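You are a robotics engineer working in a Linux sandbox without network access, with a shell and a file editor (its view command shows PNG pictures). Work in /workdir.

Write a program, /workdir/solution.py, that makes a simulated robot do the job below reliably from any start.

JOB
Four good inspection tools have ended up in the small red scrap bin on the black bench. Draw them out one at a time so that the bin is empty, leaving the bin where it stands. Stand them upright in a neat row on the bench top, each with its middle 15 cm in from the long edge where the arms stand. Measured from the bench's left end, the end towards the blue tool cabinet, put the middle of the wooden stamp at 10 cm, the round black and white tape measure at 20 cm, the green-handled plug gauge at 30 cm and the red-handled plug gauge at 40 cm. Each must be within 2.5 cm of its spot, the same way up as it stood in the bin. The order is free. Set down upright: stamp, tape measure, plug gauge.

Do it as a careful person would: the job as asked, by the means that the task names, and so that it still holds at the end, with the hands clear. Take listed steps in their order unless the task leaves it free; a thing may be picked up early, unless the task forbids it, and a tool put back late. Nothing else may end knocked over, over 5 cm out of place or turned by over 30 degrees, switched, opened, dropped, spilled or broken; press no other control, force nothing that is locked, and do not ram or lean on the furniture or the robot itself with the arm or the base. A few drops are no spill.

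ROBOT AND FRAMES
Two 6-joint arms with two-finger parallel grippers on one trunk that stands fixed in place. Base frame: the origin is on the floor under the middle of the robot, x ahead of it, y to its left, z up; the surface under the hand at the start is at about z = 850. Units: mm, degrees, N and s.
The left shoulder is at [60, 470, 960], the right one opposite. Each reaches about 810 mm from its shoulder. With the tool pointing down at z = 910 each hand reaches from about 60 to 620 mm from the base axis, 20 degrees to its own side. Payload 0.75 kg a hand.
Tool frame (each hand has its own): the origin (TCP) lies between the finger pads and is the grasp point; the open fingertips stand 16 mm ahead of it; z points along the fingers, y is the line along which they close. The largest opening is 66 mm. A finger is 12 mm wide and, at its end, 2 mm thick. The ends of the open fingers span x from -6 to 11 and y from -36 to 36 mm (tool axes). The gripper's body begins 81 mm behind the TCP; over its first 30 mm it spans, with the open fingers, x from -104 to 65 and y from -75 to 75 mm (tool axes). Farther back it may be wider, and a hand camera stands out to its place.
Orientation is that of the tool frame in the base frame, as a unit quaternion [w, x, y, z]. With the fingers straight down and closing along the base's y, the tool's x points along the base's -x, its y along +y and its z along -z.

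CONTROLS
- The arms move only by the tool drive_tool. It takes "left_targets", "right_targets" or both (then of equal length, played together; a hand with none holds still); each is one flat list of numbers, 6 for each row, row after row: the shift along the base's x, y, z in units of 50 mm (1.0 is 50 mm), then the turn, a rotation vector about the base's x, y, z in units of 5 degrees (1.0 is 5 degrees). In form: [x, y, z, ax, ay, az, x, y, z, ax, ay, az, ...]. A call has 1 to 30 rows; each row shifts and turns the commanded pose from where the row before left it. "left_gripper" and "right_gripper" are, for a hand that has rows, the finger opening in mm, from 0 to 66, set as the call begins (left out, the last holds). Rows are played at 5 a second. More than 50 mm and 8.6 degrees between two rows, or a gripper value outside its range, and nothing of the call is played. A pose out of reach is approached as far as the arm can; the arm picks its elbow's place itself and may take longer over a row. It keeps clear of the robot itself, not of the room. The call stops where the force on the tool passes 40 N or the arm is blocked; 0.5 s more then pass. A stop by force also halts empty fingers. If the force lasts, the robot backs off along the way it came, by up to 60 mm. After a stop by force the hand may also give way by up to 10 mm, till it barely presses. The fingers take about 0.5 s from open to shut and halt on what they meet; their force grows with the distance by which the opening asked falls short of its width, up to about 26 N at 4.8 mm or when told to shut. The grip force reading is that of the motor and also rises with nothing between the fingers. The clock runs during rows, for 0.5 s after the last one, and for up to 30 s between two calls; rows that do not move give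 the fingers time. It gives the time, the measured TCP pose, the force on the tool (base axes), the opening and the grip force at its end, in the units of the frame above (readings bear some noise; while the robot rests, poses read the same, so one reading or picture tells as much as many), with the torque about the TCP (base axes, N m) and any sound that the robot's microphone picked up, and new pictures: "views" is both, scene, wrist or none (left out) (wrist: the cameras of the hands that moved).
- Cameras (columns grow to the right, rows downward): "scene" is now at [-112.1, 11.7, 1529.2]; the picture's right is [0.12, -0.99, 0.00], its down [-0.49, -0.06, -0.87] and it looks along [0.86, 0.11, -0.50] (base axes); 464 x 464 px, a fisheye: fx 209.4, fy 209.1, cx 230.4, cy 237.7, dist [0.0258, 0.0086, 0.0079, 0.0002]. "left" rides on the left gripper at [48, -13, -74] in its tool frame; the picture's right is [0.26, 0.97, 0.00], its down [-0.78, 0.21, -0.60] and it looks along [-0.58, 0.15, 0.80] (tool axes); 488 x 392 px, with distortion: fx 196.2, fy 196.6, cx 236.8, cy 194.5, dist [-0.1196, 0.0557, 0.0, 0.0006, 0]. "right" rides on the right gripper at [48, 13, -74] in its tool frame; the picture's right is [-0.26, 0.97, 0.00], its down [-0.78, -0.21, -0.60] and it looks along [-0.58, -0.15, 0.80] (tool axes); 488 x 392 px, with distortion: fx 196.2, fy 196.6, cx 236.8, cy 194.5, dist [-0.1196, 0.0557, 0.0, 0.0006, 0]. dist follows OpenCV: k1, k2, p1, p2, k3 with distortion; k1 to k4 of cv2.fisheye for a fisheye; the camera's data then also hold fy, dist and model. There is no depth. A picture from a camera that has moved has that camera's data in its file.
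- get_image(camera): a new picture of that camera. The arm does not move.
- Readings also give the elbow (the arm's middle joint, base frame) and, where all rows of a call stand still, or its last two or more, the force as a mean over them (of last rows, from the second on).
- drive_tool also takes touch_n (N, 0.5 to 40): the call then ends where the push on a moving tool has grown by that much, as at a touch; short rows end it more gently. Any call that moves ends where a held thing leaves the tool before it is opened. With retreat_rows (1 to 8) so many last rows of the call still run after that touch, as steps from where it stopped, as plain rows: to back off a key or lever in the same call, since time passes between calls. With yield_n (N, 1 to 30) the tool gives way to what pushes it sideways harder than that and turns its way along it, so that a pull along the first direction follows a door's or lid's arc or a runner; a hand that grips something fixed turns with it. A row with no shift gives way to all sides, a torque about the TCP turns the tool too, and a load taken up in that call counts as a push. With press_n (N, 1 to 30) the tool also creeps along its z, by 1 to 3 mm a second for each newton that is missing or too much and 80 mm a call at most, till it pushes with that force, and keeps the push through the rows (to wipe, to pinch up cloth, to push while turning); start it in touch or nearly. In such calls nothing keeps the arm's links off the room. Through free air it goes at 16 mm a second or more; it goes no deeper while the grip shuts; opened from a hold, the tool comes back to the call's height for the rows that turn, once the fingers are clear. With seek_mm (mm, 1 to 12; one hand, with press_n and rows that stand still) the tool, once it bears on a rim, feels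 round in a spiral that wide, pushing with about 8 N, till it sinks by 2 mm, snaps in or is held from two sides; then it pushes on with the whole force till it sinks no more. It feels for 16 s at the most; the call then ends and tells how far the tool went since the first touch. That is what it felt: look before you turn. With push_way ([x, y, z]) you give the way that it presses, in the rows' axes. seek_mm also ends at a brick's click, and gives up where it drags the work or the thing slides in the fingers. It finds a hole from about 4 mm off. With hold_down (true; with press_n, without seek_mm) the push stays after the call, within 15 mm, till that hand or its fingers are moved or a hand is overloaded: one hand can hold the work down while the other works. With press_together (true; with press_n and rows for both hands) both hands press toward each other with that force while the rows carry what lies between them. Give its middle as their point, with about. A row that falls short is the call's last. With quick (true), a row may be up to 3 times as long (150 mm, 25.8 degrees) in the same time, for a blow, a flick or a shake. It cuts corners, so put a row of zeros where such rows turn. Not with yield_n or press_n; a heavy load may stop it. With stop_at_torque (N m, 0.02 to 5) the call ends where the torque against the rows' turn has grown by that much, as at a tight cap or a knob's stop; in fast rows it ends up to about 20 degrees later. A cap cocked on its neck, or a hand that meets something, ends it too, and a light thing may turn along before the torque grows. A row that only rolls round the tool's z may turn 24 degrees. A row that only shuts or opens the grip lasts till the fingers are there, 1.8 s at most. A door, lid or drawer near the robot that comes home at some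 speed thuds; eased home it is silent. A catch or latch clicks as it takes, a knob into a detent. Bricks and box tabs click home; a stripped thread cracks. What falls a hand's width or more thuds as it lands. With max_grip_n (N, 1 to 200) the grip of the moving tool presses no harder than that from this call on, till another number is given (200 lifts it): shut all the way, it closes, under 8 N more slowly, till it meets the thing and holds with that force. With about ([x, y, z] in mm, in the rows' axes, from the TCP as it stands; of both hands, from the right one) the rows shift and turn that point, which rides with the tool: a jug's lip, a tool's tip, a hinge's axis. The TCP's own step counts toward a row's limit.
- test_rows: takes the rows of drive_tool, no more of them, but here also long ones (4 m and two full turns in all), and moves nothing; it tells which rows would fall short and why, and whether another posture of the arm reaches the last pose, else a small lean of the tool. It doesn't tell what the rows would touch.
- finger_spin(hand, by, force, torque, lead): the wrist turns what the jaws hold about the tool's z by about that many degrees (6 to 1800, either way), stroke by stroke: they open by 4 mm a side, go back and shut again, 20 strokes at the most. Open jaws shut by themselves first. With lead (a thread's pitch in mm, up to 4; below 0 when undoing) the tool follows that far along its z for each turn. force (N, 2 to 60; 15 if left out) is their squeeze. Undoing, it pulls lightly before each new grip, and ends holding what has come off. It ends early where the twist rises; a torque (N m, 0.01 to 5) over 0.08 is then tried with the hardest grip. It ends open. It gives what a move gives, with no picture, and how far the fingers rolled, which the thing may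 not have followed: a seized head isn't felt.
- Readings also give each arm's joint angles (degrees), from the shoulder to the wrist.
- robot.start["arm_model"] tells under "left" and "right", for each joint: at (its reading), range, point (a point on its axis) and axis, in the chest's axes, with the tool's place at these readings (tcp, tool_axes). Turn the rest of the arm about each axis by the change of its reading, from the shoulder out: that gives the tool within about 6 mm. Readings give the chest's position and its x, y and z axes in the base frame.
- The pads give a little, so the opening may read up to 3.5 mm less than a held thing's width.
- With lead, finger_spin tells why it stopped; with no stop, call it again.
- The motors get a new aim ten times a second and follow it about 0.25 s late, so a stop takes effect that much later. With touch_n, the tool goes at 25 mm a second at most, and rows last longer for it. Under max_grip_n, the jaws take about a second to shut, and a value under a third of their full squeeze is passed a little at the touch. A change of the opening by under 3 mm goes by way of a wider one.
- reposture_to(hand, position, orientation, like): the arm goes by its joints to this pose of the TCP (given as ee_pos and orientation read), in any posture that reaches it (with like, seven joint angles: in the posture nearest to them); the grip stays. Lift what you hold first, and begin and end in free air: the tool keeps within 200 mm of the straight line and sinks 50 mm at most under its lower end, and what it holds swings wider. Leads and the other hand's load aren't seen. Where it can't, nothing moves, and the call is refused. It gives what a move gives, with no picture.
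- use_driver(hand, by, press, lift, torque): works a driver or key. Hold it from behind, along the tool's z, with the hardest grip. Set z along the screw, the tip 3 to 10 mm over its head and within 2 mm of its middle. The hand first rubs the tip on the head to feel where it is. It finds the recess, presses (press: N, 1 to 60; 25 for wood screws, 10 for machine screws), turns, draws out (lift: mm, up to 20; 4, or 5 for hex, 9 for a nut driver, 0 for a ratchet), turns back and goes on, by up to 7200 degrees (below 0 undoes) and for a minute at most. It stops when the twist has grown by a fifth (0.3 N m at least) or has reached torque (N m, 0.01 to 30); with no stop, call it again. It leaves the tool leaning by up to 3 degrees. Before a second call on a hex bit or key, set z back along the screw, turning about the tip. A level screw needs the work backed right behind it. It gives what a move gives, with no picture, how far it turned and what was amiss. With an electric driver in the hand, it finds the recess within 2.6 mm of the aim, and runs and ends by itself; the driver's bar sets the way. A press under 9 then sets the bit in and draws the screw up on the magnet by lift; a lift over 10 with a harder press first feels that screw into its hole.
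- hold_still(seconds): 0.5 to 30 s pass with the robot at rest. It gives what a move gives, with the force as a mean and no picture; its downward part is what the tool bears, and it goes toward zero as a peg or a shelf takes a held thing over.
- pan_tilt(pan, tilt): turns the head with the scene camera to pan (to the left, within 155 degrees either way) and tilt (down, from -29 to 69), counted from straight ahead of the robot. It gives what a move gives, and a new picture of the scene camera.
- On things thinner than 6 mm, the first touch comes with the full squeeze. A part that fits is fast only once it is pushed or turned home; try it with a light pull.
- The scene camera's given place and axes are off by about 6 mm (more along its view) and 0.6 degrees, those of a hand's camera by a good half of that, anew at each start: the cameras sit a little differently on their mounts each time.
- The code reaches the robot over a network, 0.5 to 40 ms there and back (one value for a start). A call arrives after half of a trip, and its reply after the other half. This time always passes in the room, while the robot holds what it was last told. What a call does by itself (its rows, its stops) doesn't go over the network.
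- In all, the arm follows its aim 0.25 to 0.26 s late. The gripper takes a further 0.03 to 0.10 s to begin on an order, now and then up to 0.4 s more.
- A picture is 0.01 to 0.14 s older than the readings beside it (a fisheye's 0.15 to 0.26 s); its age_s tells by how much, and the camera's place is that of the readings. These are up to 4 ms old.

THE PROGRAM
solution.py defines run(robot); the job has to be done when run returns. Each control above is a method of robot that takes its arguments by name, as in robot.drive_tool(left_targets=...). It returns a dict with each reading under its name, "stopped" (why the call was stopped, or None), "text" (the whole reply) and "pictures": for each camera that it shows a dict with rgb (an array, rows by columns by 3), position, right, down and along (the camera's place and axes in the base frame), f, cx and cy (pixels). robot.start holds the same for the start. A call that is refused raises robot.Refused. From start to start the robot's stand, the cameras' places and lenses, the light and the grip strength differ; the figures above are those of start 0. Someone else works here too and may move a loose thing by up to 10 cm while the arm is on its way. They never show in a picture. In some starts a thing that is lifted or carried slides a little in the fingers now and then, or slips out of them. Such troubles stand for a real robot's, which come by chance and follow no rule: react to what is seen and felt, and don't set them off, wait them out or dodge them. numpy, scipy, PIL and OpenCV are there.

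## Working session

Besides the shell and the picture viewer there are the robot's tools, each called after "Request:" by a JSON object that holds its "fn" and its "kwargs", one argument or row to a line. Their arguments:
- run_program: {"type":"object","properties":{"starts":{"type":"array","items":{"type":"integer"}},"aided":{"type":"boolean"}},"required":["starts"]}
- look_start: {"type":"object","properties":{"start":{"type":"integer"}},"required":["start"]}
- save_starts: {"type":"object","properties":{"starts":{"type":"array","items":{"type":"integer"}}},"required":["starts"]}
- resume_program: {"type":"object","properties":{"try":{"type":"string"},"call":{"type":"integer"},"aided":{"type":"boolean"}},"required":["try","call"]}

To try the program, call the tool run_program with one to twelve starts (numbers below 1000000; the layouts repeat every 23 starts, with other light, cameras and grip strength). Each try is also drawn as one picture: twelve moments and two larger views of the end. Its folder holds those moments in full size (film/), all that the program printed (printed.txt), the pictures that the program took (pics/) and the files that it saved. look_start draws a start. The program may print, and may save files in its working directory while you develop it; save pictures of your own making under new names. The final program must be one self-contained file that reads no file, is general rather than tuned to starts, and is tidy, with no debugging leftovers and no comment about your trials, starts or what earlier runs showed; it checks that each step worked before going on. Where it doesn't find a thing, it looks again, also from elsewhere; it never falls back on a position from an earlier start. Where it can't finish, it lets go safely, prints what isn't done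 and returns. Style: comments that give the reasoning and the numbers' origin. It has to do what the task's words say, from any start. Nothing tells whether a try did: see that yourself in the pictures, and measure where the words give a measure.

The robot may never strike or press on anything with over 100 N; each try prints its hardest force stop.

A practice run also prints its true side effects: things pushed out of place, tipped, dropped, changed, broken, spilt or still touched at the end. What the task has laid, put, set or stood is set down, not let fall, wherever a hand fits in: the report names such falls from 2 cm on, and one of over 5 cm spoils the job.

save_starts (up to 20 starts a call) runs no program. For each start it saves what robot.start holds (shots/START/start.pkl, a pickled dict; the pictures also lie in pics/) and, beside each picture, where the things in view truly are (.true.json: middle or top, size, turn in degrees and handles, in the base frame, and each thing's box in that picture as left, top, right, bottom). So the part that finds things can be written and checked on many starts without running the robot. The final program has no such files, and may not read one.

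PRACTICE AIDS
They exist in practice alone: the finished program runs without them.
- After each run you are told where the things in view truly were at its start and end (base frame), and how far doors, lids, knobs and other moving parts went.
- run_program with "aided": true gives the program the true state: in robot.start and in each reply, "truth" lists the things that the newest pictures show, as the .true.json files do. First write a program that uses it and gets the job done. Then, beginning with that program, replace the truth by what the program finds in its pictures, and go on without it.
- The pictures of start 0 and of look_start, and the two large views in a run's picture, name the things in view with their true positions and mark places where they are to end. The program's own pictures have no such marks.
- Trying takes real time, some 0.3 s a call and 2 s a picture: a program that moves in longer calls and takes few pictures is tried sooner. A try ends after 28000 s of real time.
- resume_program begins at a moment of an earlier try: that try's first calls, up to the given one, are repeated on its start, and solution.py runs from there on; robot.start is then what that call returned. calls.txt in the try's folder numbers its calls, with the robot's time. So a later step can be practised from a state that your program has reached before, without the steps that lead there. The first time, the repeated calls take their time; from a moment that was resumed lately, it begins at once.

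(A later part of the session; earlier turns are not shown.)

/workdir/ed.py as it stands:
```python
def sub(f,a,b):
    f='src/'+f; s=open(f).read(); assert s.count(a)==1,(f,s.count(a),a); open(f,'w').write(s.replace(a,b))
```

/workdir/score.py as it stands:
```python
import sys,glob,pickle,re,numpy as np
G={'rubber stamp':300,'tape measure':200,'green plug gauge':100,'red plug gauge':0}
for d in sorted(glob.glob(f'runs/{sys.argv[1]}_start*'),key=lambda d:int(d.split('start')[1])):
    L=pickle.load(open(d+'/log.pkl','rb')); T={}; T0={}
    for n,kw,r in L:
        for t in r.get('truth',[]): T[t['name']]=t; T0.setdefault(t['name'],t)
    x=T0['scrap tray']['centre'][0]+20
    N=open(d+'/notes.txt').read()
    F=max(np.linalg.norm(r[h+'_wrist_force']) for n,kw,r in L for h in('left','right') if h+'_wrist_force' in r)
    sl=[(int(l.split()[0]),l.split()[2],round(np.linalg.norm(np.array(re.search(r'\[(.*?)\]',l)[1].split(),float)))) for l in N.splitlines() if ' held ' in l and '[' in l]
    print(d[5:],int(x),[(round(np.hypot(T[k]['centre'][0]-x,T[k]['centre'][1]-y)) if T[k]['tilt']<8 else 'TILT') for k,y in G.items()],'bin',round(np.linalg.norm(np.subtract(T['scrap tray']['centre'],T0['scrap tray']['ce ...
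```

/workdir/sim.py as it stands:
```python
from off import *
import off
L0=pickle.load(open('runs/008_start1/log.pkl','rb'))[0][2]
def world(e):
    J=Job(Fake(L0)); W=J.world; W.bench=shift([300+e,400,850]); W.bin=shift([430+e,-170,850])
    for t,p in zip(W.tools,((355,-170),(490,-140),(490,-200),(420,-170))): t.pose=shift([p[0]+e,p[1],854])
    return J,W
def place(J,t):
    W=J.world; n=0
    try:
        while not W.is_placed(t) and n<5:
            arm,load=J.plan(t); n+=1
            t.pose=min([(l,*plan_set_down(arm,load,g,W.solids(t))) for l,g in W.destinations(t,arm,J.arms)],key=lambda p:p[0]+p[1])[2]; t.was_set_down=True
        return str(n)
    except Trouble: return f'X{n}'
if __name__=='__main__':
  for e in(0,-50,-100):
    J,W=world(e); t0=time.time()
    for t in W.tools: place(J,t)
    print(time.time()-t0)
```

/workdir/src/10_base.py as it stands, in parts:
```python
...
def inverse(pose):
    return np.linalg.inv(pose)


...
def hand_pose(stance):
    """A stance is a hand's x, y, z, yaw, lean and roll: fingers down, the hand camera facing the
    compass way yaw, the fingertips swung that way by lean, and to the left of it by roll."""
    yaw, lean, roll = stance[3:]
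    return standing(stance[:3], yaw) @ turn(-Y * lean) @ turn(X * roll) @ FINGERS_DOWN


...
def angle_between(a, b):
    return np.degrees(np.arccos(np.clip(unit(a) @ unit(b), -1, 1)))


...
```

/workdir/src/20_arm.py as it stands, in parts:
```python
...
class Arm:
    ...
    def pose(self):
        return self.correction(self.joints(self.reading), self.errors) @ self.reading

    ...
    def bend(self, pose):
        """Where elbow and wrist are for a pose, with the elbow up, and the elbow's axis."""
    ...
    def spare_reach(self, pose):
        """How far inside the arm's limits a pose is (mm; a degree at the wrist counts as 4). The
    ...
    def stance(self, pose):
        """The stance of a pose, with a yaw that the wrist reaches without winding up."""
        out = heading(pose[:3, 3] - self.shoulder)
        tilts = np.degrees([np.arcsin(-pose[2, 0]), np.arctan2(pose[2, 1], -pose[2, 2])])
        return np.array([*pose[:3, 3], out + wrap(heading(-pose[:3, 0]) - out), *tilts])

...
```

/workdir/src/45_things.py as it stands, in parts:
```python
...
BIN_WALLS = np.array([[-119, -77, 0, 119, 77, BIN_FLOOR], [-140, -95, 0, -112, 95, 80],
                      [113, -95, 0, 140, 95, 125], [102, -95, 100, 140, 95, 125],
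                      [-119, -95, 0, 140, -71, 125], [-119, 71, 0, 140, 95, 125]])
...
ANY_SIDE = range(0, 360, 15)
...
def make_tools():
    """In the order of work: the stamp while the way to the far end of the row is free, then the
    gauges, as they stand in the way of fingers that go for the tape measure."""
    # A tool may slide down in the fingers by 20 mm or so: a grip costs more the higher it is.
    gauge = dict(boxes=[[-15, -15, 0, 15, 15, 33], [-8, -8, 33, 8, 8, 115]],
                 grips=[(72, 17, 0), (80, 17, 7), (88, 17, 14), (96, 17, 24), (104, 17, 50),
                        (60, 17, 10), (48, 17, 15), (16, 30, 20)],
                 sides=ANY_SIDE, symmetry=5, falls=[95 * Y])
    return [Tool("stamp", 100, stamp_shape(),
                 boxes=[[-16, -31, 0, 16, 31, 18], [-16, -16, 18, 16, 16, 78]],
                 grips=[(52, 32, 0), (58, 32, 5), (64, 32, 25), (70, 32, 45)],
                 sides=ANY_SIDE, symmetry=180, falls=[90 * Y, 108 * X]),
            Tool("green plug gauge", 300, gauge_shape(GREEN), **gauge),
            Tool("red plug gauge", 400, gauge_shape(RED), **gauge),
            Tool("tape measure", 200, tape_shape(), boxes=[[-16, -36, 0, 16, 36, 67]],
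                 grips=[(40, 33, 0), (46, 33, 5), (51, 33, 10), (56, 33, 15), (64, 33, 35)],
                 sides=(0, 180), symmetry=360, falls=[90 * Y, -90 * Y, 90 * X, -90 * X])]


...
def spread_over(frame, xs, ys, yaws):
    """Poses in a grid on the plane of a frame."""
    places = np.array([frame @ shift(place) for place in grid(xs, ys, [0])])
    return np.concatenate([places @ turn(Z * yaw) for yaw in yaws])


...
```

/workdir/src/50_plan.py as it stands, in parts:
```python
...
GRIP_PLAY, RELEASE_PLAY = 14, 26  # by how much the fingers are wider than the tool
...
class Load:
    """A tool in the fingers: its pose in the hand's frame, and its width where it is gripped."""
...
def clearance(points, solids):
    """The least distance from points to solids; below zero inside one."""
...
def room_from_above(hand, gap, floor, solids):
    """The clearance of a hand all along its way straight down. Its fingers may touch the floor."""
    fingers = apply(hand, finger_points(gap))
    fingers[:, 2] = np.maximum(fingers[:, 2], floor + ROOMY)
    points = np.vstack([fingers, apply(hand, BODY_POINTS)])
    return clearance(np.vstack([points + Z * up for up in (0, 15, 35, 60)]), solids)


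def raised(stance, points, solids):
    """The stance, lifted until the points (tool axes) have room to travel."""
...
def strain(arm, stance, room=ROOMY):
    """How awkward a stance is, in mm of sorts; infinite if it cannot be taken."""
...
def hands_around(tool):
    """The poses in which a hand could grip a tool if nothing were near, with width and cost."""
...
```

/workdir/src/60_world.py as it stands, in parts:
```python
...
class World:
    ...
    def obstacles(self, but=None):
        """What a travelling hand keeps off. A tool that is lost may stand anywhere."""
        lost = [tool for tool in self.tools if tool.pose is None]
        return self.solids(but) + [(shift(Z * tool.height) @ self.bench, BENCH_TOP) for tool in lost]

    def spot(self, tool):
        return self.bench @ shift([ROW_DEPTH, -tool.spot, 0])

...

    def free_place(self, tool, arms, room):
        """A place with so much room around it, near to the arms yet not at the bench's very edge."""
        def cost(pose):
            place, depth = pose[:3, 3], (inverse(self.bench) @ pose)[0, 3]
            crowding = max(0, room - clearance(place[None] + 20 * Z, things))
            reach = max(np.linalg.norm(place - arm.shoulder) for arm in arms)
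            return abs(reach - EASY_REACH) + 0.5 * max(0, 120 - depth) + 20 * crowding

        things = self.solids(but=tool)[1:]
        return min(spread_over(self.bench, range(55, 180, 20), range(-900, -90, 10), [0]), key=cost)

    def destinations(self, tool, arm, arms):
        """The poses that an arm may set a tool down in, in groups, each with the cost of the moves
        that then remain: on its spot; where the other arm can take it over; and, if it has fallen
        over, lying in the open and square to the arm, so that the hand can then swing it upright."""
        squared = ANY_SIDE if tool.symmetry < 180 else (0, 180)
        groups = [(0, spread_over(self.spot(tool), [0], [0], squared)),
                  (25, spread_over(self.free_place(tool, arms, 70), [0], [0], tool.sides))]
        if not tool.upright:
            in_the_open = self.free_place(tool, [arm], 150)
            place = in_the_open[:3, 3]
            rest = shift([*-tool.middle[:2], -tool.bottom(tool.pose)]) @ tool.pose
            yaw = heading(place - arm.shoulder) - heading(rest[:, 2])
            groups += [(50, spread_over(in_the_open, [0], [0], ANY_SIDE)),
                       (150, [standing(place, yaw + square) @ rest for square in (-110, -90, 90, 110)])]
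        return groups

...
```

```bash
cd /workdir && grep -h "plan green right" runs/013_start*/notes.txt | cut -c1-120; grep -h "plan red p right" runs/013_start*/notes.txt | cut -c1-120;  grep -h "plan tape  right" runs/013_start*/notes.txt | cut -c1-120; grep -h "plan stamp right" runs/013_start*/notes.txt | cut -c1-120; cat ed.py
```

```text
101 plan green right 50 [ 448.5 -135.5  943.3   60.8   20.     0. ] 9 [331.2   2.8 939.3  60.5  20.    0. ]
106 plan green right 54 [ 495.6 -136.7  940.3   63.4   25.    -0. ] 9 [360.3   2.2 936.3  45.6  25.   -0. ]
100 plan green right 46 [ 390.2 -140.9  949.6   73.    30.     0. ] 9 [348.3  98.1 945.6  60.   30.    0. ]
100 plan green right 49 [ 448.5 -136.4  950.6   22.6   40.    -0. ] 10 [406.3 103.7 946.6  60.6  40.   -0. ]
102 plan green right 54 [ 489.3 -137.   941.6   65.5   25.    -0. ] 9 [354.2  -0.2 937.6  44.9  25.   -0. ]
109 plan green right 45 [ 391.  -140.9  949.9   24.1   40.     0. ] 9 [355.   99.1 945.9  59.8  40.    0. ]
99 plan green right 54 [ 438.1 -146.4  941.2   56.3   20.     0. ] 8 [326.1  -4.3 937.2  58.9  20.    0. ]
103 plan green right 54 [ 493.3 -140.4  942.8   58.    20.    -0. ] 9 [358.    0.1 938.8  60.1  20.   -0. ]
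105 plan green right 44 [ 393.3 -135.6  940.9   21.9   30.    -0. ] 8 [353.  103.4 936.9  60.6  30.   -0. ]
104 plan green right 51 [ 445.  -139.   942.7   59.1   20.    -0. ] 9 [328.9   1.2 938.7  60.1  20.   -0. ]
106 plan green right 58 [ 485.4 -140.   938.6   64.3   25.    -0. ] 8 [349.2  -0.3 934.6  44.5  25.   -0. ]
103 plan green right 47 [ 385.8 -142.2  952.1   71.6   30.    -0. ] 9 [351.6  95.9 948.1  59.4  30.   -0. ]
158 plan red p right 16 [ 449.2 -196.1  927.3  -49.4   20.     0. ] 9 [406.2   3.4 923.3  45.5  20.    0. ]
172 plan red p right 33 [ 496.3 -196.7  940.3  -29.4   30.     0. ] 11 [455.3   3.2 936.3  30.6  30.    0. ]
126 plan red p right 20 [ 390.  -200.7  925.6  -36.1   25.    -0. ] 9 [348.4  -1.9 921.6   0.   25.   -0. ]
130 plan red p right 16 [ 449.4 -196.7  926.6  -46.4   20.    -0. ] 10 [407.3   3.7 922.6  45.6  20.   -0. ]
159 plan red p right 27 [ 490.  -197.1  925.6  -43.    20.    -0. ] 10 [449.2  -0.4 921.6  44.9  20.   -0. ]
138 plan red p right 19 [ 391.2 -200.7  925.9  -41.1   25.     0. ] 9 [354.6  -0.9 921.9  -0.2  25.    0. ]
162 plan red p right 15 [ 437.4 -206.1  925.2  -47.7   20.    -0. ] 9 [401.1  -5.7 921.2  43.9  20.   -0. ]
166 plan red p right 31 [ 494.3 -201.4  934.8  -40.    25.    -0. ] 11 [453.    0.2 930.8  45.1  25.   -0. ]
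135 plan red p right 20 [ 394.1 -195.7  924.9  -50.2   25.    -0. ] 9 [354.    3.4 920.9   0.6  25.   -0. ]
169 plan red p right 15 [ 445.9 -198.7  926.7  -42.6   20.    -0. ] 10 [403.9   1.4 922.7  45.1  20.   -0. ]
165 plan red p right 23 [ 485.3 -200.1  922.6  -42.1   20.     0. ] 9 [444.2  -1.  918.6  44.5  20.    0. ]
132 plan red p right 20 [ 385.4 -202.   928.1  -50.3   25.     0. ] 9 [350.6  -4.1 924.1  -0.6  25.    0. ]
194 plan tape  right 38 [ 378.4 -166.9  901.3   90.1   -0.     0. ] 8 [311.2   2.6 897.3  90.5  -0.    0. ]
202 plan tape  right 71 [ 425.9 -167.8  916.3   90.9    5.     0. ] 11 [360.3   2.2 912.3  90.6   5.    0. ]
154 plan tape  right 35 [ 319.8 -171.5  893.6   90.5  -10.    -0. ] 15 [253.4  -1.9 889.6  90.  -10.   -0. ]
157 plan tape  right 40 [ 378.6 -168.1  905.6   89.4   -0.     0. ] 10 [312.3   2.7 901.6  90.6  -0.    0. ]
185 plan tape  right 44 [ 419.6 -167.7  899.6   90.1   -0.     0. ] 8 [354.2  -0.2 895.6  89.9  -0.    0. ]
166 plan tape  right 36 [ 321.3 -170.9  893.9   89.3  -10.    -0. ] 14 [259.6  -0.6 889.9  89.8 -10.   -0. ]
189 plan tape  right 38 [ 367.7 -175.6  899.2   89.    -0.     0. ] 8 [306.1  -3.9 895.2  88.9  -0.    0. ]
194 plan tape  right 70 [ 422.8 -172.4  918.8   88.     5.     0. ] 10 [358.    0.1 914.8  90.1   5.    0. ]
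222 plan tape  right 54 [ 417.4 -175.9  910.8  -89.7    5.    -0. ] 11 [358.    0.1 906.8  90.1   5.   -0. ]
164 plan tape  right 37 [ 323.2 -166.6  892.9   90.1  -10.    -0. ] 15 [259.    2.4 888.9  90.6 -10.   -0. ]
195 plan tape  right 40 [ 374.8 -170.   905.7   89.2   -0.     0. ] 10 [308.9   1.2 901.7  90.1  -0.    0. ]
192 plan tape  right 45 [ 415.2 -170.9  901.6   88.8   -0.     0. ] 10 [349.2  -0.3 897.6  89.5  -0.    0. ]
162 plan tape  right 35 [ 315.3 -171.9  896.1   89.4  -10.    -0. ] 14 [255.7  -3.1 892.1  89.4 -10.   -0. ]
45 plan stamp right 32 [ 313.4 -167.5  907.3    2.     5.    -0. ] 9 [331.2   2.8 903.3  60.5   5.   -0. ]
45 plan stamp right 36 [ 360.3 -168.4  904.3    2.3    5.     0. ] 9 [360.3   2.2 900.3  60.6   5.    0. ]
45 plan stamp right 30 [ 254.8 -171.7  905.6    0.6   -0.     0. ] 12 [313.4  -1.9 901.6  60.   -0.    0. ]
45 plan stamp right 32 [ 313.4 -168.5  906.6    2.1    5.    -0. ] 9 [332.3   2.9 902.6  60.6   5.   -0. ]
45 plan stamp right 34 [ 354.7 -167.9  905.6    1.1    5.    -0. ] 9 [354.2  -0.2 901.6  59.9   5.   -0. ]
45 plan stamp right 31 [ 256.5 -170.6  905.9   -0.4   -0.     0. ] 10 [319.6  -0.7 901.9  59.8  -0.    0. ]
45 plan stamp right 31 [ 301.9 -173.9  905.2   -2.1   -0.     0. ] 11 [326.1  -4.3 901.2  58.9  -0.    0. ]
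45 plan stamp right 35 [ 357.1 -171.9  906.8    2.4    5.     0. ] 9 [358.    0.1 902.8  60.1   5.    0. ]
45 plan stamp right 31 [ 258.2 -167.   904.9    2.5   -0.     0. ] 10 [319.    3.  900.9  60.6  -0.    0. ]
45 plan stamp right 32 [ 309.9 -169.7  906.7    1.8    5.     0. ] 9 [328.9   1.2 902.7  60.1   5.    0. ]
45 plan stamp right 33 [ 349.9 -170.1  902.6    0.7    5.    -0. ] 9 [349.2  -0.3 898.6  59.5   5.   -0. ]
45 plan stamp right 30 [ 250.2 -170.7  908.1   -1.2   -0.     0. ] 11 [315.6  -3.7 904.1  59.4  -0.    0. ]
def sub(f,a,b):
    f='src/'+f; s=open(f).read(); assert s.count(a)==1,(f,s.count(a),a); open(f,'w').write(s.replace(a,b))
```

```bash
cd /workdir && for b in 009 010 011 012; do python score.py $b 2>/dev/null | cut -c1-170; done
```

```text
009_start13 350 [480, 371, 242, 204] bin 0 F 26 t 109 [(56, 'green', 38)]  []
009_start14 400 [480, 371, 243, 204] bin 0 F 23 t 100 []  []
009_start15 350 [7, 223, 5, 4] bin 0 F 30 t 360 [(224, 'tape', 15)]  []
010_start13 350 [480, 371, 2, 204] bin 0 F 37 t 128 []  [('70', 'red p', ' the right hand has no way to '), ('70', 'red p', ' the right hand has no way to '), ('70', 'red
010_start14 400 [1, 2, 4, 2] bin 0 F 31 t 432 []  []
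010_start15 350 [5, 1, 5, 3] bin 0 F 29 t 364 [(187, 'tape', 31)]  []
010_start16 400 [5, 4, 3, 6] bin 0 F 35 t 425 []  []
010_start17 400 [480, 371, 124, 9] bin 0 F 31 t 1904 []  [('71', 'green', ' the left hand has no way to ['), ('77', 'green', ' the left hand has no way to ['), ('83', 'gr
010_start18 400 [4, 3, 4, 5] bin 0 F 34 t 412 []  []
010_start19 400 [2, 3, 2, 2] bin 0 F 35 t 438 []  []
010_start20 400 [6, 6, 1, 1] bin 0 F 36 t 425 []  []
010_start21 400 [4, 4, 2, 2] bin 0 F 33 t 486 [(88, 'green', 15), (113, 'red', 19)]  [('196', 'tape ', 'slip')]
010_start22 400 [3, 186, 4, 2] bin 0 F 32 t 346 []  [('212', 'tape ', ' the right hand has no way to '), ('212', 'tape ', ' the right hand has no way to '), ('212', 'tape
010_start23 450 [480, 371, 135, 3] bin 0 F 31 t 1759 []  [('70', 'green', ' the left hand has no way to ['), ('76', 'green', ' the left hand has no way to ['), ('82', 'gr
010_start24 350 [5, 1, 2, 3] bin 0 F 34 t 364 []  []
011_start0 450 [480, 371, 243, 204] bin 0 F 9 t 21 []  []
012_start0 450 [512, 371, 2, 6] bin 0 F 34 t 275 [(92, 'green', 33)] CRASH [('90', 'green', 'slip'), ('149', 'stamp', 'slip'), ('157', 'stamp', ' no hand can get at it'),
012_start1 350 [480, 371, 'TILT', 204] bin 0 F 28 t 316 [] CRASH [('56', 'green', 'slip'), ('78', 'green', 'slip'), ('86', 'green', ' no hand can get at it'), ('159', 'gr
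012_start2 400 ['TILT', 371, 'TILT', 6] bin 1 F 31 t 816 [] CRASH [('60', 'green', 'slip'), ('153', 'red p', 'slip'), ('201', 'stamp', 'slip'), ('280', 'stamp', ' no hand
012_start3 450 [4, 'TILT', 3, 1] bin 3 F 35 t 1381 [] CRASH [('59', 'green', 'slip'), ('115', 'green', 'slip'), ('170', 'green', 'slip'), ('311', 'tape ', 'slip')]
012_start4 350 [1, 8, 2, 4] bin 0 F 33 t 666 [(172, 'red', 28), (175, 'red', 38), (335, 'tape', 17)]  [('59', 'green', 'slip'), ('79', 'green', 'slip'), ('170', 'red p', 
012_start5 400 [2, 4, 7, 2] bin 0 F 34 t 550 []  [('60', 'green', 'slip'), ('199', 'tape ', 'slip'), ('257', 'tape ', 'slip')]
012_start6 450 ['TILT', 371, 11, 4] bin 0 F 35 t 528 [(116, 'green', 23), (168, 'green', 13)] CRASH [('95', 'green', 'slip'), ('119', 'green', 'slip'), ('144', 'green', '
012_start7 350 [480, 369, 'TILT', 204] bin 1 F 27 t 284 [] CRASH [('58', 'green', 'slip'), ('66', 'green', ' no hand can get at it'), ('139', 'green', ' no hand can get a
012_start8 400 [3, 1, 5, 1] bin 0 F 35 t 504 [(85, 'green', 31), (147, 'red', 32), (269, 'tape', 28)]  [('60', 'green', 'slip'), ('83', 'green', 'slip'), ('123', 'red p',
012_start9 450 [205, 2, 1, 2] bin 0 F 34 t 1214 [(340, 'tape', 31)]  [('172', 'stamp', 'slip'), ('297', 'tape ', 'slip'), ('316', 'tape ', 'slip'), ('336', 'tape ', 'slip
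012_start10 350 [480, 371, 'TILT', 204] bin 0 F 29 t 142 [] CRASH [('61', 'green', 'slip'), ('69', 'green', ' no hand can get at it'), ('75', 'green', ' no hand can get a
012_start12 450 [480, 371, 2, 'TILT'] bin 0 F 33 t 246 [] CRASH [('124', 'red p', 'slip'), ('138', 'red p', ' no hand can get at it'), ('144', 'red p', ' no hand can get 
```

```bash
cd /workdir && cat > t32.py <<'EOF'
from sim import *
for dx in (0,3,6,10):
  J,W=world(dx)
  for t in W.tools[:3]: t.pose=W.spot(t); t.was_set_down=True
  t=W.tools[3]; arm=J.arms[0]
  solids=W.solids(t,BIN_WALLS); obs=W.obstacles(t)
  rows=[]
  for hand,width,cost in hands_around(t):
    st=arm.stance(hand)
    if abs(st[4])>15: continue
    room=room_from_above(hand,width+GRIP_PLAY,854,solids)
    load=Load(t,inverse(hand)@t.pose,width)
    hi=raised(st,load.points,obs); p=hand_pose(hi)
    e,w,l=arm.bend(p)
    if room>0: rows.append((st[2]-854,round(st[3]),round(st[4]),round(room,1),round(hi[2]),round(arm.spare_reach(p),1),round(np.linalg.norm(w-arm.shoulder)),round(angle_between(w-e,p[:3,2])),round(cost+strain(arm,hi,room),1)))
  print(dx)
  for r in rows: print('  ',*r)
EOF
python t32.py
```

```text
0
   40.0 -90 -10 14.7 1050 60.7 531 88 9.0
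   40.0 -90 0 6.0 1050 41.0 551 97 29.8
   40.0 90 -10 14.7 1050 22.9 569 107 5.6
   40.0 90 0 6.0 1050 41.0 551 97 25.8
   46.0 -90 -10 15.5 1056 57.5 535 89 14.0
   46.0 -90 0 8.5 1056 37.8 554 98 13.5
   46.0 -90 5 0.0 1056 28.6 563 103 inf
   46.0 90 -10 15.5 1056 19.9 572 108 11.6
   46.0 90 0 8.5 1056 37.8 554 98 9.5
   46.0 90 5 0.0 1056 47.5 545 93 inf
   51.0 -90 -10 17.2 1061 54.7 537 90 19.0
   51.0 -90 0 11.2 1061 35.1 557 99 16.5
   51.0 -90 5 5.0 1061 26.0 566 104 53.1
   51.0 90 -10 17.2 1061 17.3 575 109 17.3
   51.0 90 0 11.2 1061 35.1 557 99 12.5
   51.0 90 5 5.0 1061 44.7 547 94 49.2
   56.0 -90 -10 20.1 1066 51.9 540 91 24.0
   56.0 -90 0 13.0 1066 32.4 560 100 21.5
   56.0 -90 5 5.2 1066 23.3 569 105 56.0
   56.0 90 -10 20.1 1066 14.7 577 110 23.1
   56.0 90 0 13.0 1066 32.4 560 100 17.5
   56.0 90 5 5.2 1066 42.0 550 96 51.5
   64.0 -90 -10 25.3 1074 47.4 545 93 44.0
   64.0 -90 0 18.6 1074 28.0 564 102 41.5
   64.0 -90 5 10.7 1074 19.0 573 107 44.5
   64.0 -90 10 3.5 1074 10.4 582 113 102.9
   64.0 90 -10 25.3 1074 10.4 582 113 44.4
   64.0 90 0 18.6 1074 28.0 564 102 37.5
   64.0 90 5 10.7 1074 37.5 554 97 38.8
   64.0 90 10 3.5 1074 47.4 545 93 94.6
3
   40.0 -90 -10 14.7 1050 58.7 533 88 9.0
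   40.0 -90 0 6.0 1050 39.0 553 97 29.8
   40.0 90 -10 14.7 1050 21.0 571 107 6.2
   40.0 90 0 6.0 1050 39.0 553 97 25.8
   46.0 -90 -10 15.5 1056 55.5 537 89 14.0
   46.0 -90 0 8.5 1056 35.9 556 99 13.5
   46.0 -90 5 0.0 1056 26.7 565 103 inf
   46.0 90 -10 15.5 1056 18.0 574 108 12.1
   46.0 90 0 8.5 1056 35.9 556 99 9.5
   46.0 90 5 0.0 1056 45.5 547 94 inf
   51.0 -90 -10 17.2 1061 52.7 539 90 19.0
   51.0 -90 0 11.2 1061 33.2 559 100 16.5
   51.0 -90 5 5.0 1061 24.1 568 105 53.4
   51.0 90 -10 17.2 1061 15.4 577 110 17.9
   51.0 90 0 11.2 1061 33.2 559 100 12.5
   51.0 90 5 5.0 1061 42.8 549 95 49.2
   56.0 -90 -10 20.1 1066 49.9 542 91 24.0
   56.0 -90 0 13.0 1066 30.5 562 101 21.5
   56.0 -90 5 5.2 1066 21.4 571 106 56.5
   56.0 90 -10 20.1 1066 12.8 579 111 23.7
   56.0 90 0 13.0 1066 30.5 562 101 17.5
   56.0 90 5 5.2 1066 40.0 552 96 51.5
   64.0 -90 -10 25.3 1074 45.4 547 93 44.0
   64.0 -90 0 18.6 1074 26.1 566 103 41.5
   64.0 -90 5 10.7 1074 17.1 575 108 45.1
   64.0 -90 10 3.5 1074 8.6 583 113 103.5
   64.0 90 -10 25.3 1074 8.6 583 113 44.9
   64.0 90 0 18.6 1074 26.1 566 103 37.5
   64.0 90 5 10.7 1074 35.6 556 98 38.8
   64.0 90 10 3.5 1074 45.4 547 93 94.6
6
   40.0 -90 -10 14.7 1050 56.7 535 88 9.0
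   40.0 -90 0 6.0 1050 37.1 555 98 29.7
   40.0 90 -10 14.7 1050 19.1 573 108 6.8
   40.0 90 0 6.0 1050 37.1 555 98 25.8
   46.0 -90 -10 15.5 1056 53.4 539 89 14.0
   46.0 -90 0 8.5 1056 33.9 558 99 13.4
   46.0 -90 5 0.0 1056 24.8 567 104 inf
   46.0 90 -10 15.5 1056 16.1 576 109 12.7
   46.0 90 0 8.5 1056 33.9 558 99 9.5
   46.0 90 5 0.0 1056 43.5 549 94 inf
   51.0 -90 -10 17.2 1061 50.7 541 91 19.0
   51.0 -90 0 11.2 1061 31.2 561 100 16.5
   51.0 -90 5 5.0 1061 22.1 570 105 54.0
   51.0 90 -10 17.2 1061 13.5 578 110 18.5
   51.0 90 0 11.2 1061 31.2 561 100 12.5
   51.0 90 5 5.0 1061 40.8 551 95 49.2
   56.0 -90 -10 20.1 1066 47.9 544 92 24.0
   56.0 -90 0 13.0 1066 28.5 563 101 21.5
   56.0 -90 5 5.2 1066 19.5 573 106 57.1
   56.0 90 -10 20.1 1066 10.9 581 111 24.3
   56.0 90 0 13.0 1066 28.5 563 101 17.5
   56.0 90 5 5.2 1066 38.0 554 96 51.5
   64.0 -90 -10 25.3 1074 43.4 549 93 44.0
   64.0 -90 0 18.6 1074 24.2 568 103 41.7
   64.0 -90 5 10.7 1074 15.2 577 108 45.7
   64.0 -90 10 3.5 1074 6.7 585 114 104.0
   64.0 90 -10 25.3 1074 6.7 585 114 45.5
   64.0 90 0 18.6 1074 24.2 568 103 37.8
   64.0 90 5 10.7 1074 33.6 558 98 38.8
   64.0 90 10 3.5 1074 43.4 549 93 94.6
10
   40.0 -90 -10 14.7 1050 53.9 538 89 9.0
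   40.0 -90 0 6.0 1050 34.4 558 98 29.7
   40.0 90 -10 14.7 1050 16.5 575 108 7.6
   40.0 90 0 6.0 1050 34.4 558 98 25.8
   46.0 -90 -10 15.5 1056 50.7 541 90 14.0
   46.0 -90 0 8.5 1056 31.3 561 99 13.4
   46.0 -90 5 0.0 1056 22.2 570 104 inf
   46.0 90 -10 15.5 1056 13.5 578 110 13.5
   46.0 90 0 8.5 1056 31.3 561 99 9.5
   46.0 90 5 0.0 1056 40.8 551 95 inf
   51.0 -90 -10 17.2 1061 48.0 544 91 19.0
   51.0 -90 0 11.2 1061 28.6 563 100 16.5
   51.0 -90 5 5.0 1061 19.6 572 106 54.7
   51.0 90 -10 17.2 1061 11.0 581 111 19.3
   51.0 90 0 11.2 1061 28.6 563 100 12.5
   51.0 90 5 5.0 1061 38.1 554 96 49.2
   56.0 -90 -10 20.1 1066 45.2 547 92 24.0
   56.0 -90 0 13.0 1066 25.9 566 102 21.5
   56.0 -90 5 5.2 1066 16.9 575 107 57.8
   56.0 90 -10 20.1 1066 8.4 584 112 25.0
   56.0 90 0 13.0 1066 25.9 566 102 17.5
   56.0 90 5 5.2 1066 35.4 557 97 51.5
   64.0 -90 -10 25.3 1074 40.8 551 94 44.0
   64.0 -90 0 18.6 1074 21.6 570 103 42.5
   64.0 -90 5 10.7 1074 12.6 579 109 46.4
   64.0 -90 10 3.5 1074 4.2 588 114 104.8
   64.0 90 -10 25.3 1074 4.2 588 114 46.3
   64.0 90 0 18.6 1074 21.6 570 103 38.6
   64.0 90 5 10.7 1074 31.0 561 98 38.8
   64.0 90 10 3.5 1074 40.8 551 94 94.6
```

```bash
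cd /workdir && python - <<'EOF'
from ed import sub
sub('60_world.py','''    def free_place(self, tool, arms, room):
        """A place with so much room around it, near to the arms yet not at the bench's very edge."""
        def cost(pose):
            place, depth = pose[:3, 3], (inverse(self.bench) @ pose)[0, 3]
            crowding = max(0, room - clearance(place[None] + 20 * Z, things))
            reach = max(np.linalg.norm(place - arm.shoulder) for arm in arms)
''','''    def free_place(self, tool, giver, taker, room):
        """A place with so much room around it, near to two arms yet not at the bench's edge."""
        def cost(pose):
            place, depth = pose[:3, 3], (inverse(self.bench) @ pose)[0, 3]
            crowding = max(0, room - clearance(place[None] + 20 * Z, things))
            # The taker is free to lean its hand outwards, which gains it 40 mm at 15 degrees.
            reach = max(np.linalg.norm(place - [giver.shoulder, taker.shoulder], axis=1) - [0, 40])
''')
sub('60_world.py','''        groups = [(0, spread_over(self.spot(tool), [0], [0], squared)),
                  (25, spread_over(self.free_place(tool, arms, 70), [0], [0], tool.sides))]''',
'''        other, = (each for each in arms if each is not arm)
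        groups = [(0, spread_over(self.spot(tool), [0], [0], squared)),
                  (25, spread_over(self.free_place(tool, arm, other, 70), [0], [0], tool.sides))]''')
sub('60_world.py','self.free_place(tool, [arm], 150)','self.free_place(tool, arm, arm, 150)')
sub('45_things.py','(88, 17, 14), (96, 17, 24), (104, 17, 50),','(88, 17, 16), (96, 17, 45), (104, 17, 70),')
sub('45_things.py','(51, 33, 10), (56, 33, 15), (64, 33, 35)','(51, 33, 12), (56, 33, 25), (64, 33, 50)')
EOF
cat > t33.py <<'EOF'
from sim import *
import multiprocessing as mp, io, contextlib
def one(a):
    e,dx,dy=a
    J,W=world(e)
    for o in [W.bench,W.bin]+[t.pose for t in W.tools]: o[:2,3]+=[dx,dy]
    s=io.StringIO()
    with contextlib.redirect_stdout(s):
        r=[place(J,t) for t in W.tools]
    return f'{a} {r}\n'+s.getvalue()
if __name__=='__main__':
    with mp.Pool(4) as p:
        for o in p.map(one,[(0,7,-6),(0,7,6),(0,-6,0),(-50,6,4),(-50,-6,-6),(-100,0,0)]): print(o)
EOF
nproc; time python t33.py
```

```text
2
(0, 7, -6) ['2', '2', '1', '2']
plan stamp right 32 [ 362. -176.  906.    0.   -0.    0.] 12 [362. -26. 902.  90.  -0.   0.]
plan stamp left 10 [362. -26. 902. -60.  15.   0.] 30 [457. 294. 902.  30.  15.   0.]
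plan green right 57 [ 497. -146.  942.   60.   25.    0.] 9 [362. -26. 938.  15.  25.   0.]
plan green left 10 [362. -26. 922. -60.  20.   0.] 49 [457.  94. 922. -45.  20.   0.]
plan red p right 32 [ 497. -206.  934.  -45.   25.    0.] 14 [457.  -6. 930.  45.  25.   0.]
plan tape  right 42 [ 427. -176.  900.   90.   -0.    0.] 8 [362. -26. 896.  90.  -0.   0.]
plan tape  left 13 [362. -26. 890. -90.  15.   0.] 12 [457. 194. 890. -90.  15.   0.]

(0, 7, 6) ['2', '2', '1', '2']
plan stamp right 35 [ 362. -164.  906.    0.   -0.    0.] 12 [362. -14. 902.  90.  -0.   0.]
plan stamp left 10 [362. -14. 902. -60.  15.   0.] 30 [457. 306. 902.  30.  15.   0.]
plan green right 58 [ 497. -134.  942.   60.   25.    0.] 9 [362. -14. 938.  15.  25.   0.]
plan green left 9 [362. -14. 922. -60.  15.   0.] 43 [457. 106. 922. -45.  15.   0.]
plan red p right 38 [ 497. -194.  942.  -30.   30.    0.] 10 [457.   6. 938.  30.  30.   0.]
plan tape  right 44 [ 427. -164.  900.   90.   -0.    0.] 8 [362. -14. 896.  90.  -0.   0.]
plan tape  left 12 [362. -14. 890. -90.  15.   0.] 11 [457. 206. 890. -90.  15.   0.]

(0, -6, 0) ['2', '2', '1', '2']
plan stamp right 32 [ 349. -170.  906.    0.   -0.    0.] 12 [349. -20. 902.  90.  -0.   0.]
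plan stamp left 10 [349. -20. 902. -60.  10.  -0.] 22 [444. 300. 902.  30.  10.  -0.]
plan green right 56 [ 484. -140.  942.   60.   20.   -0.] 9 [349. -20. 938.  60.  20.  -0.]
plan green left 9 [349. -20. 922. -60.  15.   0.] 43 [444. 100. 922. -45.  15.   0.]
plan red p right 25 [ 484. -200.  926.  -45.   20.   -0.] 11 [444.  -0. 922.  45.  20.  -0.]
plan tape  right 41 [ 414. -170.  900.   90.   -0.    0.] 8 [349. -20. 896.  90.  -0.   0.]
plan tape  left 12 [349. -20. 890. -90.  10.  -0.] 13 [444. 200. 890. -90.  10.  -0.]

(-50, 6, 4) ['2', '2', '1', '2']
plan stamp right 30 [ 311. -166.  906.    0.   -0.    0.] 12 [331. -16. 902.  90.  -0.   0.]
plan stamp left 8 [331. -16. 902. -90.  10.   0.] 35 [406. 304. 902.  -0.  10.   0.]
plan green right 53 [ 446. -136.  942.   60.   20.   -0.] 9 [331. -16. 938.  60.  20.  -0.]
plan green left 8 [331. -16. 922. -60.  15.   0.] 41 [406. 104. 922. -45.  15.   0.]
plan red p right 16 [ 446. -196.  926.  -45.   20.   -0.] 11 [406.   4. 922.  45.  20.  -0.]
plan tape  right 39 [ 376. -166.  894.   90.  -10.   -0.] 15 [311. -16. 890.  90. -10.  -0.]
plan tape  left 7 [311. -16. 890. -90.   5.   0.] 13 [406. 204. 890. -90.   5.   0.]

(-50, -6, -6) ['2', '2', '1', '2']
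plan stamp right 32 [ 299. -176.  906.   -0.   -0.    0.] 12 [359. -26. 902.  90.  -0.   0.]
plan stamp left 10 [359. -26. 902. -60.  15.   0.] 27 [394. 294. 902.  30.  15.   0.]
plan green right 53 [ 434. -146.  942.   60.   20.   -0.] 9 [359. -26. 938.  60.  20.  -0.]
plan green left 10 [359. -26. 922. -60.  20.   0.] 46 [394.  94. 922. -45.  20.   0.]
plan red p right 14 [ 434. -206.  926.  -45.   20.   -0.] 11 [394.  -6. 922.  45.  20.  -0.]
plan tape  right 35 [ 364. -176.  894.   90.  -10.   -0.] 15 [299. -26. 890.  90. -10.  -0.]
plan tape  left 8 [299. -26. 890. -90.   5.   0.] 13 [394. 194. 890. -90.   5.   0.]

(-100, 0, 0) ['2', '2', '1', '2']
plan stamp right 29 [ 255. -170.  906.    0.   -0.    0.] 12 [315. -20. 902.  90.  -0.   0.]
plan stamp left 8 [315. -20. 902. -75.  10.   0.] 34 [350. 300. 902.  15.  10.   0.]
plan green right 53 [ 390. -140.  942.   60.   20.   -0.] 9 [315. -20. 938.  60.  20.  -0.]
plan green left 7 [315. -20. 922. -60.  10.  -0.] 37 [350. 100. 922. -45.  10.  -0.]
plan red p right 15 [ 390. -200.  926.  -45.   20.   -0.] 11 [350.   0. 922.  45.  20.  -0.]
plan tape  right 33 [ 320. -170.  894.   90.  -10.   -0.] 15 [255. -20. 890.  90. -10.  -0.]
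plan tape  left 3 [255. -20. 890. -90.  -0.   0.] 11 [350. 200. 890. -90.  -0.   0.]

real	1m36.594s
user	3m7.172s
sys	0m0.131s
```

```bash
cd /workdir && cat > t34.py <<'EOF'
import glob,pickle,numpy as np,os
# every grip in the logs: true grip height at closing and the largest true slide seen until release
NM=['rubber stamp','tape measure','green plug gauge','red plug gauge']
rows=[]
for d in sorted(glob.glob('runs/0*_start*')):
    if not os.path.exists(d+'/log.pkl') or d[5:8] in('012','011'): continue
    try: L=pickle.load(open(d+'/log.pkl','rb'))
    except Exception: continue
    T={}; cur=None
    for i,(n,kw,r) in enumerate(L):
        for t in r.get('truth',[]): T[t['name']]=t
        h='left' if 'left_targets' in kw else 'right'
        g=kw.get(h+'_gripper')
        if g==0 and cur is None and T and r[h+'_finger_gap']>5:
            p=np.array(r[h+'_ee_pos']); nm=min([k for k in NM if k in T],key=lambda k:np.linalg.norm(np.subtract(T[k]['centre'],p)[:2]))
            cur=dict(d=d[5:],i=i,nm=nm,h=h,h0=p[2]-T[nm]['foot_top_z'][0],c0=p[2]-T[nm]['centre'][2],s=0,out=False,gap=r[h+'_finger_gap'])
        elif cur:
            if r['stopped'] and 'left the tool' in r['stopped']: cur['out']=True; rows.append(cur); cur=None
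            elif g: rows.append(cur); cur=None
            elif r['pictures'] and any(t['name']==cur['nm'] for t in r.get('truth',[])):
                cur['s']=max(cur['s'],r[cur['h']+'_ee_pos'][2]-T[cur['nm']]['centre'][2]-cur['c0'])
for nm in NM:
    R=[r for r in rows if r['nm']==nm]
    print(nm,len(R),'gap',np.percentile([r['gap'] for r in R],[5,50,95]))
    for r in R:
        if r['s']>7 or r['out']: print('   ',r['d'],r['i'],r['h'],round(r['h0']),round(r['s']),'OUT'*r['out'])
EOF
python t34.py
```

```text
Traceback (most recent call last):
  File "/workdir/t34.py", line 12, in <module>
    h='left' if 'left_targets' in kw else 'right'
                ^^^^^^^^^^^^^^^^^^^^
TypeError: argument of type 'NoneType' is not iterable
```

```bash
cd /workdir && sed -i "s/        for t in r.get('truth',\[\]): T\[t\['name'\]\]=t/        kw=kw or {}\n&/" t34.py && python t34.py
```

```text
Traceback (most recent call last):
  File "/workdir/t34.py", line 13, in <module>
    h='left' if 'left_targets' in kw else 'right'
                ^^^^^^^^^^^^^^^^^^^^
ValueError: The truth value of an array with more than one element is ambiguous. Use a.any() or a.all()
```

```bash
cd /workdir && sed -i "s/kw=kw or {}/kw=kw if isinstance(kw,dict) else {}/" t34.py && python t34.py
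```

```text
Traceback (most recent call last):
  File "/workdir/t34.py", line 22, in <module>
    cur['s']=max(cur['s'],r[cur['h']+'_ee_pos'][2]-T[cur['nm']]['centre'][2]-cur['c0'])
                          ~^^^^^^^^^^^^^^^^^^^^
KeyError: 'right_ee_pos'
```

```bash
cd /workdir && sed -i "s/elif r\['pictures'\] and/elif r['pictures'] and n=='drive_tool' and/" t34.py && python t34.py
```

```text
rubber stamp 70 gap [25.045 26.    27.4  ]
tape measure 71 gap [31.5 31.6 31.9]
    009_start15 221 left 41 15 OUT
    010_start15 183 left 41 34 
    010_start21 195 right 53 0 OUT
    010_start24 157 right 55 11 
    013_start28 199 left 38 22 
    013_start32 205 right 64 0 OUT
    013_start32 263 left 39 19 
green plug gauge 65 gap [15.  15.2 17.3]
    010_start21 84 left 74 18 
    013_start32 144 left 73 28 
    013_start34 113 right 89 32 
red plug gauge 37 gap [15.08 15.2  17.12]
    009_start15 84 right 85 10 
    010_start21 109 right 78 22 
    013_start25 167 right 74 12 
    013_start33 144 right 73 24 
```

```bash
cd /workdir && python - <<'EOF'
from ed import sub
sub('45_things.py','grips=[(40, 33, 0), (46, 33, 5), (51, 33, 12), (56, 33, 25), (64, 33, 50)],','grips=[(33, 33, 0), (39, 33, 8), (45, 33, 18), (52, 33, 35), (62, 33, 60)],')
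sub('60_world.py','[0], [0], tool.sides))]','[0], [0], ANY_SIDE))]')
EOF
time python t33.py | grep -E "tape|^\("
```

```text
(0, 7, -6) ['2', '2', '1', '2']
plan tape  right 47 [ 427. -176.  887.   90.  -10.   -0.] 8 [362. -26. 883. 120. -10.  -0.]
plan tape  left 16 [362. -26. 883. -60.  15.   0.] 15 [457. 194. 883. -90.  15.   0.]
(0, 7, 6) ['2', '2', '1', '2']
plan tape  right 62 [ 427. -164.  887.   90.   -0.    0.] 6 [362. -14. 883.  90.  -0.   0.]
plan tape  left 12 [362. -14. 883. -90.  15.   0.] 10 [457. 206. 883. -90.  15.   0.]
(0, -6, 0) ['2', '2', '1', '2']
plan tape  right 46 [ 414. -170.  887.   90.  -10.   -0.] 8 [349. -20. 883. 120. -10.  -0.]
plan tape  left 13 [349. -20. 883. -60.  15.   0.] 15 [444. 200. 883. -90.  15.   0.]
(-50, 6, 4) ['2', '2', '1', '2']
plan tape  right 42 [ 376. -166.  887.   90.  -10.   -0.] 8 [311. -16. 883. 120. -10.  -0.]
plan tape  left 9 [311. -16. 883. -60.  10.   0.] 11 [406. 204. 883. -90.  10.   0.]
(-50, -6, -6) ['2', '2', '1', '2']
plan tape  right 39 [ 364. -176.  887.   90.  -10.   -0.] 8 [299. -26. 883. 105. -10.  -0.]
plan tape  left 10 [299. -26. 883. -75.  10.   0.] 12 [394. 194. 883. -90.  10.   0.]
(-100, 0, 0) ['2', '2', '1', '2']
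plan tape  right 38 [ 320. -170.  887.   90.  -10.   -0.] 8 [255. -20. 883.  90. -10.  -0.]
plan tape  left 6 [255. -20. 883. -90.   5.   0.] 12 [350. 200. 883. -90.   5.   0.]
real	1m51.954s
user	3m38.466s
sys	0m0.335s
```

```bash
cd /workdir && cat > t35.py <<'EOF'
import glob,pickle,numpy as np,os
NM=['rubber stamp','tape measure','green plug gauge','red plug gauge']
names={}
for d in sorted(glob.glob('runs/0*_start*')):
    if not os.path.exists(d+'/log.pkl'): continue
    try: L=pickle.load(open(d+'/log.pkl','rb'))
    except Exception: continue
    T={};T0={}
    for n,kw,r in L:
        for t in r.get('truth',[]): T[t['name']]=t; T0.setdefault(t['name'],t)
    for k in T:
        if k in NM or 'centre' not in T[k]: continue
        names[k]=T[k]['centre'],T[k].get('size')
        m=np.linalg.norm(np.subtract(T[k]['centre'],T0[k]['centre']))
        if m>2: print(d,k,round(m))
for k,v in names.items(): print(k,v)
EOF
python t35.py
```

```text
runs/003_start0 washer 47
runs/003_start0 bronze bush 42
runs/003_start0 bolt 72
runs/003_start0 nut 49
runs/004_start0 bronze bush 49
runs/004_start0 bolt 72
runs/005_start0 bronze bush 42
runs/005_start0 bolt 72
runs/005_start0 washer 61
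runs/005_start0 nut 98
runs/005_start1 washer 61
runs/005_start2 washer 61
runs/005_start2 nut 49
runs/005_start3 bolt 72
runs/005_start3 nut 98
runs/005_start4 washer 61
runs/005_start4 nut 49
runs/005_start5 washer 61
runs/005_start5 nut 71
runs/007_start0 washer 140
runs/007_start0 nut 71
runs/007_start0 bolt 124
runs/007_start0 bronze bush 42
runs/008_start1 washer 61
runs/008_start10 scrap tray 7
runs/008_start10 washer 61
runs/008_start10 bronze bush 42
runs/008_start11 scrap tray 12
runs/008_start11 bolt 63
runs/008_start11 washer 61
runs/008_start11 nut 71
runs/008_start12 scrap tray 5
runs/008_start12 bronze bush 42
runs/008_start12 nut 49
runs/008_start12 bolt 124
runs/008_start2 scrap tray 25
runs/008_start2 bolt 124
runs/008_start2 bronze bush 42
runs/008_start2 nut 49
runs/008_start3 scrap tray 9
runs/008_start3 washer 140
runs/008_start3 nut 49
runs/008_start3 bolt 124
runs/008_start3 bronze bush 42
runs/008_start4 scrap tray 6
runs/008_start4 washer 140
runs/008_start4 bronze bush 42
runs/008_start5 scrap tray 25
runs/008_start5 bolt 124
runs/008_start5 bronze bush 84
runs/008_start5 washer 140
runs/008_start6 scrap tray 9
runs/008_start6 washer 140
runs/008_start6 nut 71
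runs/008_start6 bolt 124
runs/008_start6 bronze bush 42
runs/008_start7 scrap tray 6
runs/008_start7 bronze bush 42
runs/008_start7 washer 61
runs/008_start8 bolt 63
runs/008_start8 bronze bush 42
runs/008_start8 washer 61
runs/008_start8 nut 49
runs/008_start9 scrap tray 9
runs/008_start9 washer 140
runs/008_start9 nut 71
runs/008_start9 bolt 124
runs/008_start9 bronze bush 42
runs/009_start13 bolt 72
runs/009_start13 bronze bush 42
runs/009_start14 nut 49
runs/009_start14 bronze bush 49
runs/009_start15 bolt 72
runs/009_start15 nut 71
runs/010_start13 bolt 124
runs/010_start14 bolt 72
runs/010_start14 nut 49
runs/010_start15 bolt 72
runs/010_start15 bronze bush 84
runs/010_start16 bolt 72
runs/010_start17 bolt 72
runs/010_start17 bronze bush 42
runs/010_start17 nut 49
runs/010_start18 bolt 72
runs/010_start18 nut 49
runs/010_start19 bolt 72
runs/010_start19 washer 61
runs/010_start19 nut 49
runs/010_start21 bolt 72
runs/010_start22 washer 140
runs/010_start22 nut 98
runs/010_start23 bolt 72
runs/012_start0 bolt 71
runs/012_start1 bolt 72
runs/012_start1 bronze bush 49
runs/012_start1 washer 140
runs/012_start1 nut 71
runs/012_start10 bolt 124
runs/012_start10 washer 61
runs/012_start12 washer 86
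runs/012_start12 bolt 72
runs/012_start12 nut 49
runs/012_start2 bolt 72
runs/012_start2 washer 140
runs/012_start2 bronze bush 49
runs/012_start2 nut 71
runs/012_start3 scrap tray 3
runs/012_start3 bronze bush 49
runs/012_start3 washer 140
runs/012_start3 bolt 124
runs/012_start4 bronze bush 42
runs/012_start4 nut 49
runs/012_start5 bolt 72
runs/012_start5 bronze bush 42
runs/012_start6 bronze bush 77
runs/012_start7 bolt 72
runs/012_start7 bronze bush 49
runs/012_start7 washer 140
runs/012_start7 nut 71
runs/012_start8 washer 61
runs/012_start9 bronze bush 49
runs/012_start9 bolt 72
runs/012_start9 nut 49
runs/013_start25 bronze bush 42
runs/013_start25 nut 49
runs/013_start26 bolt 72
runs/013_start27 bolt 72
runs/013_start28 bolt 72
runs/013_start29 bolt 72
runs/013_start30 bronze bush 42
runs/013_start30 nut 49
runs/013_start31 bolt 72
runs/013_start31 washer 61
runs/013_start32 bolt 72
runs/013_start35 bolt 72
scrap tray ([330.0, -170.0, 912.0], [150.0, 235.0, 125.0])
job card ([530.0, 210.0, 851.0], [127.0, 76.0, 2.0])
drilled flange ([560.0, -100.0, 866.0], [180.0, 180.0, 32.0])
scrubbing brush ([547.0, -325.0, 892.0], [163.0, 63.0, 84.0])
washer ([575.0, 335.0, 851.0], [19.0, 19.0, 2.0])
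bronze bush ([700.0, -275.0, 864.0], [36.0, 36.0, 28.0])
ink pad ([718.0, -90.0, 858.0], [110.0, 144.0, 16.0])
turned flange ([560.0, -550.0, 866.0], [180.0, 180.0, 32.0])
bolt ([645.0, 150.0, 857.0], [46.0, 16.0, 14.0])
parts scale tare button ([809.0, -125.0, 869.0], None)
nut ([655.0, 275.0, 853.0], [15.0, 13.0, 6.0])
cast flange ([660.0, -770.0, 866.0], [180.0, 180.0, 33.0])
```

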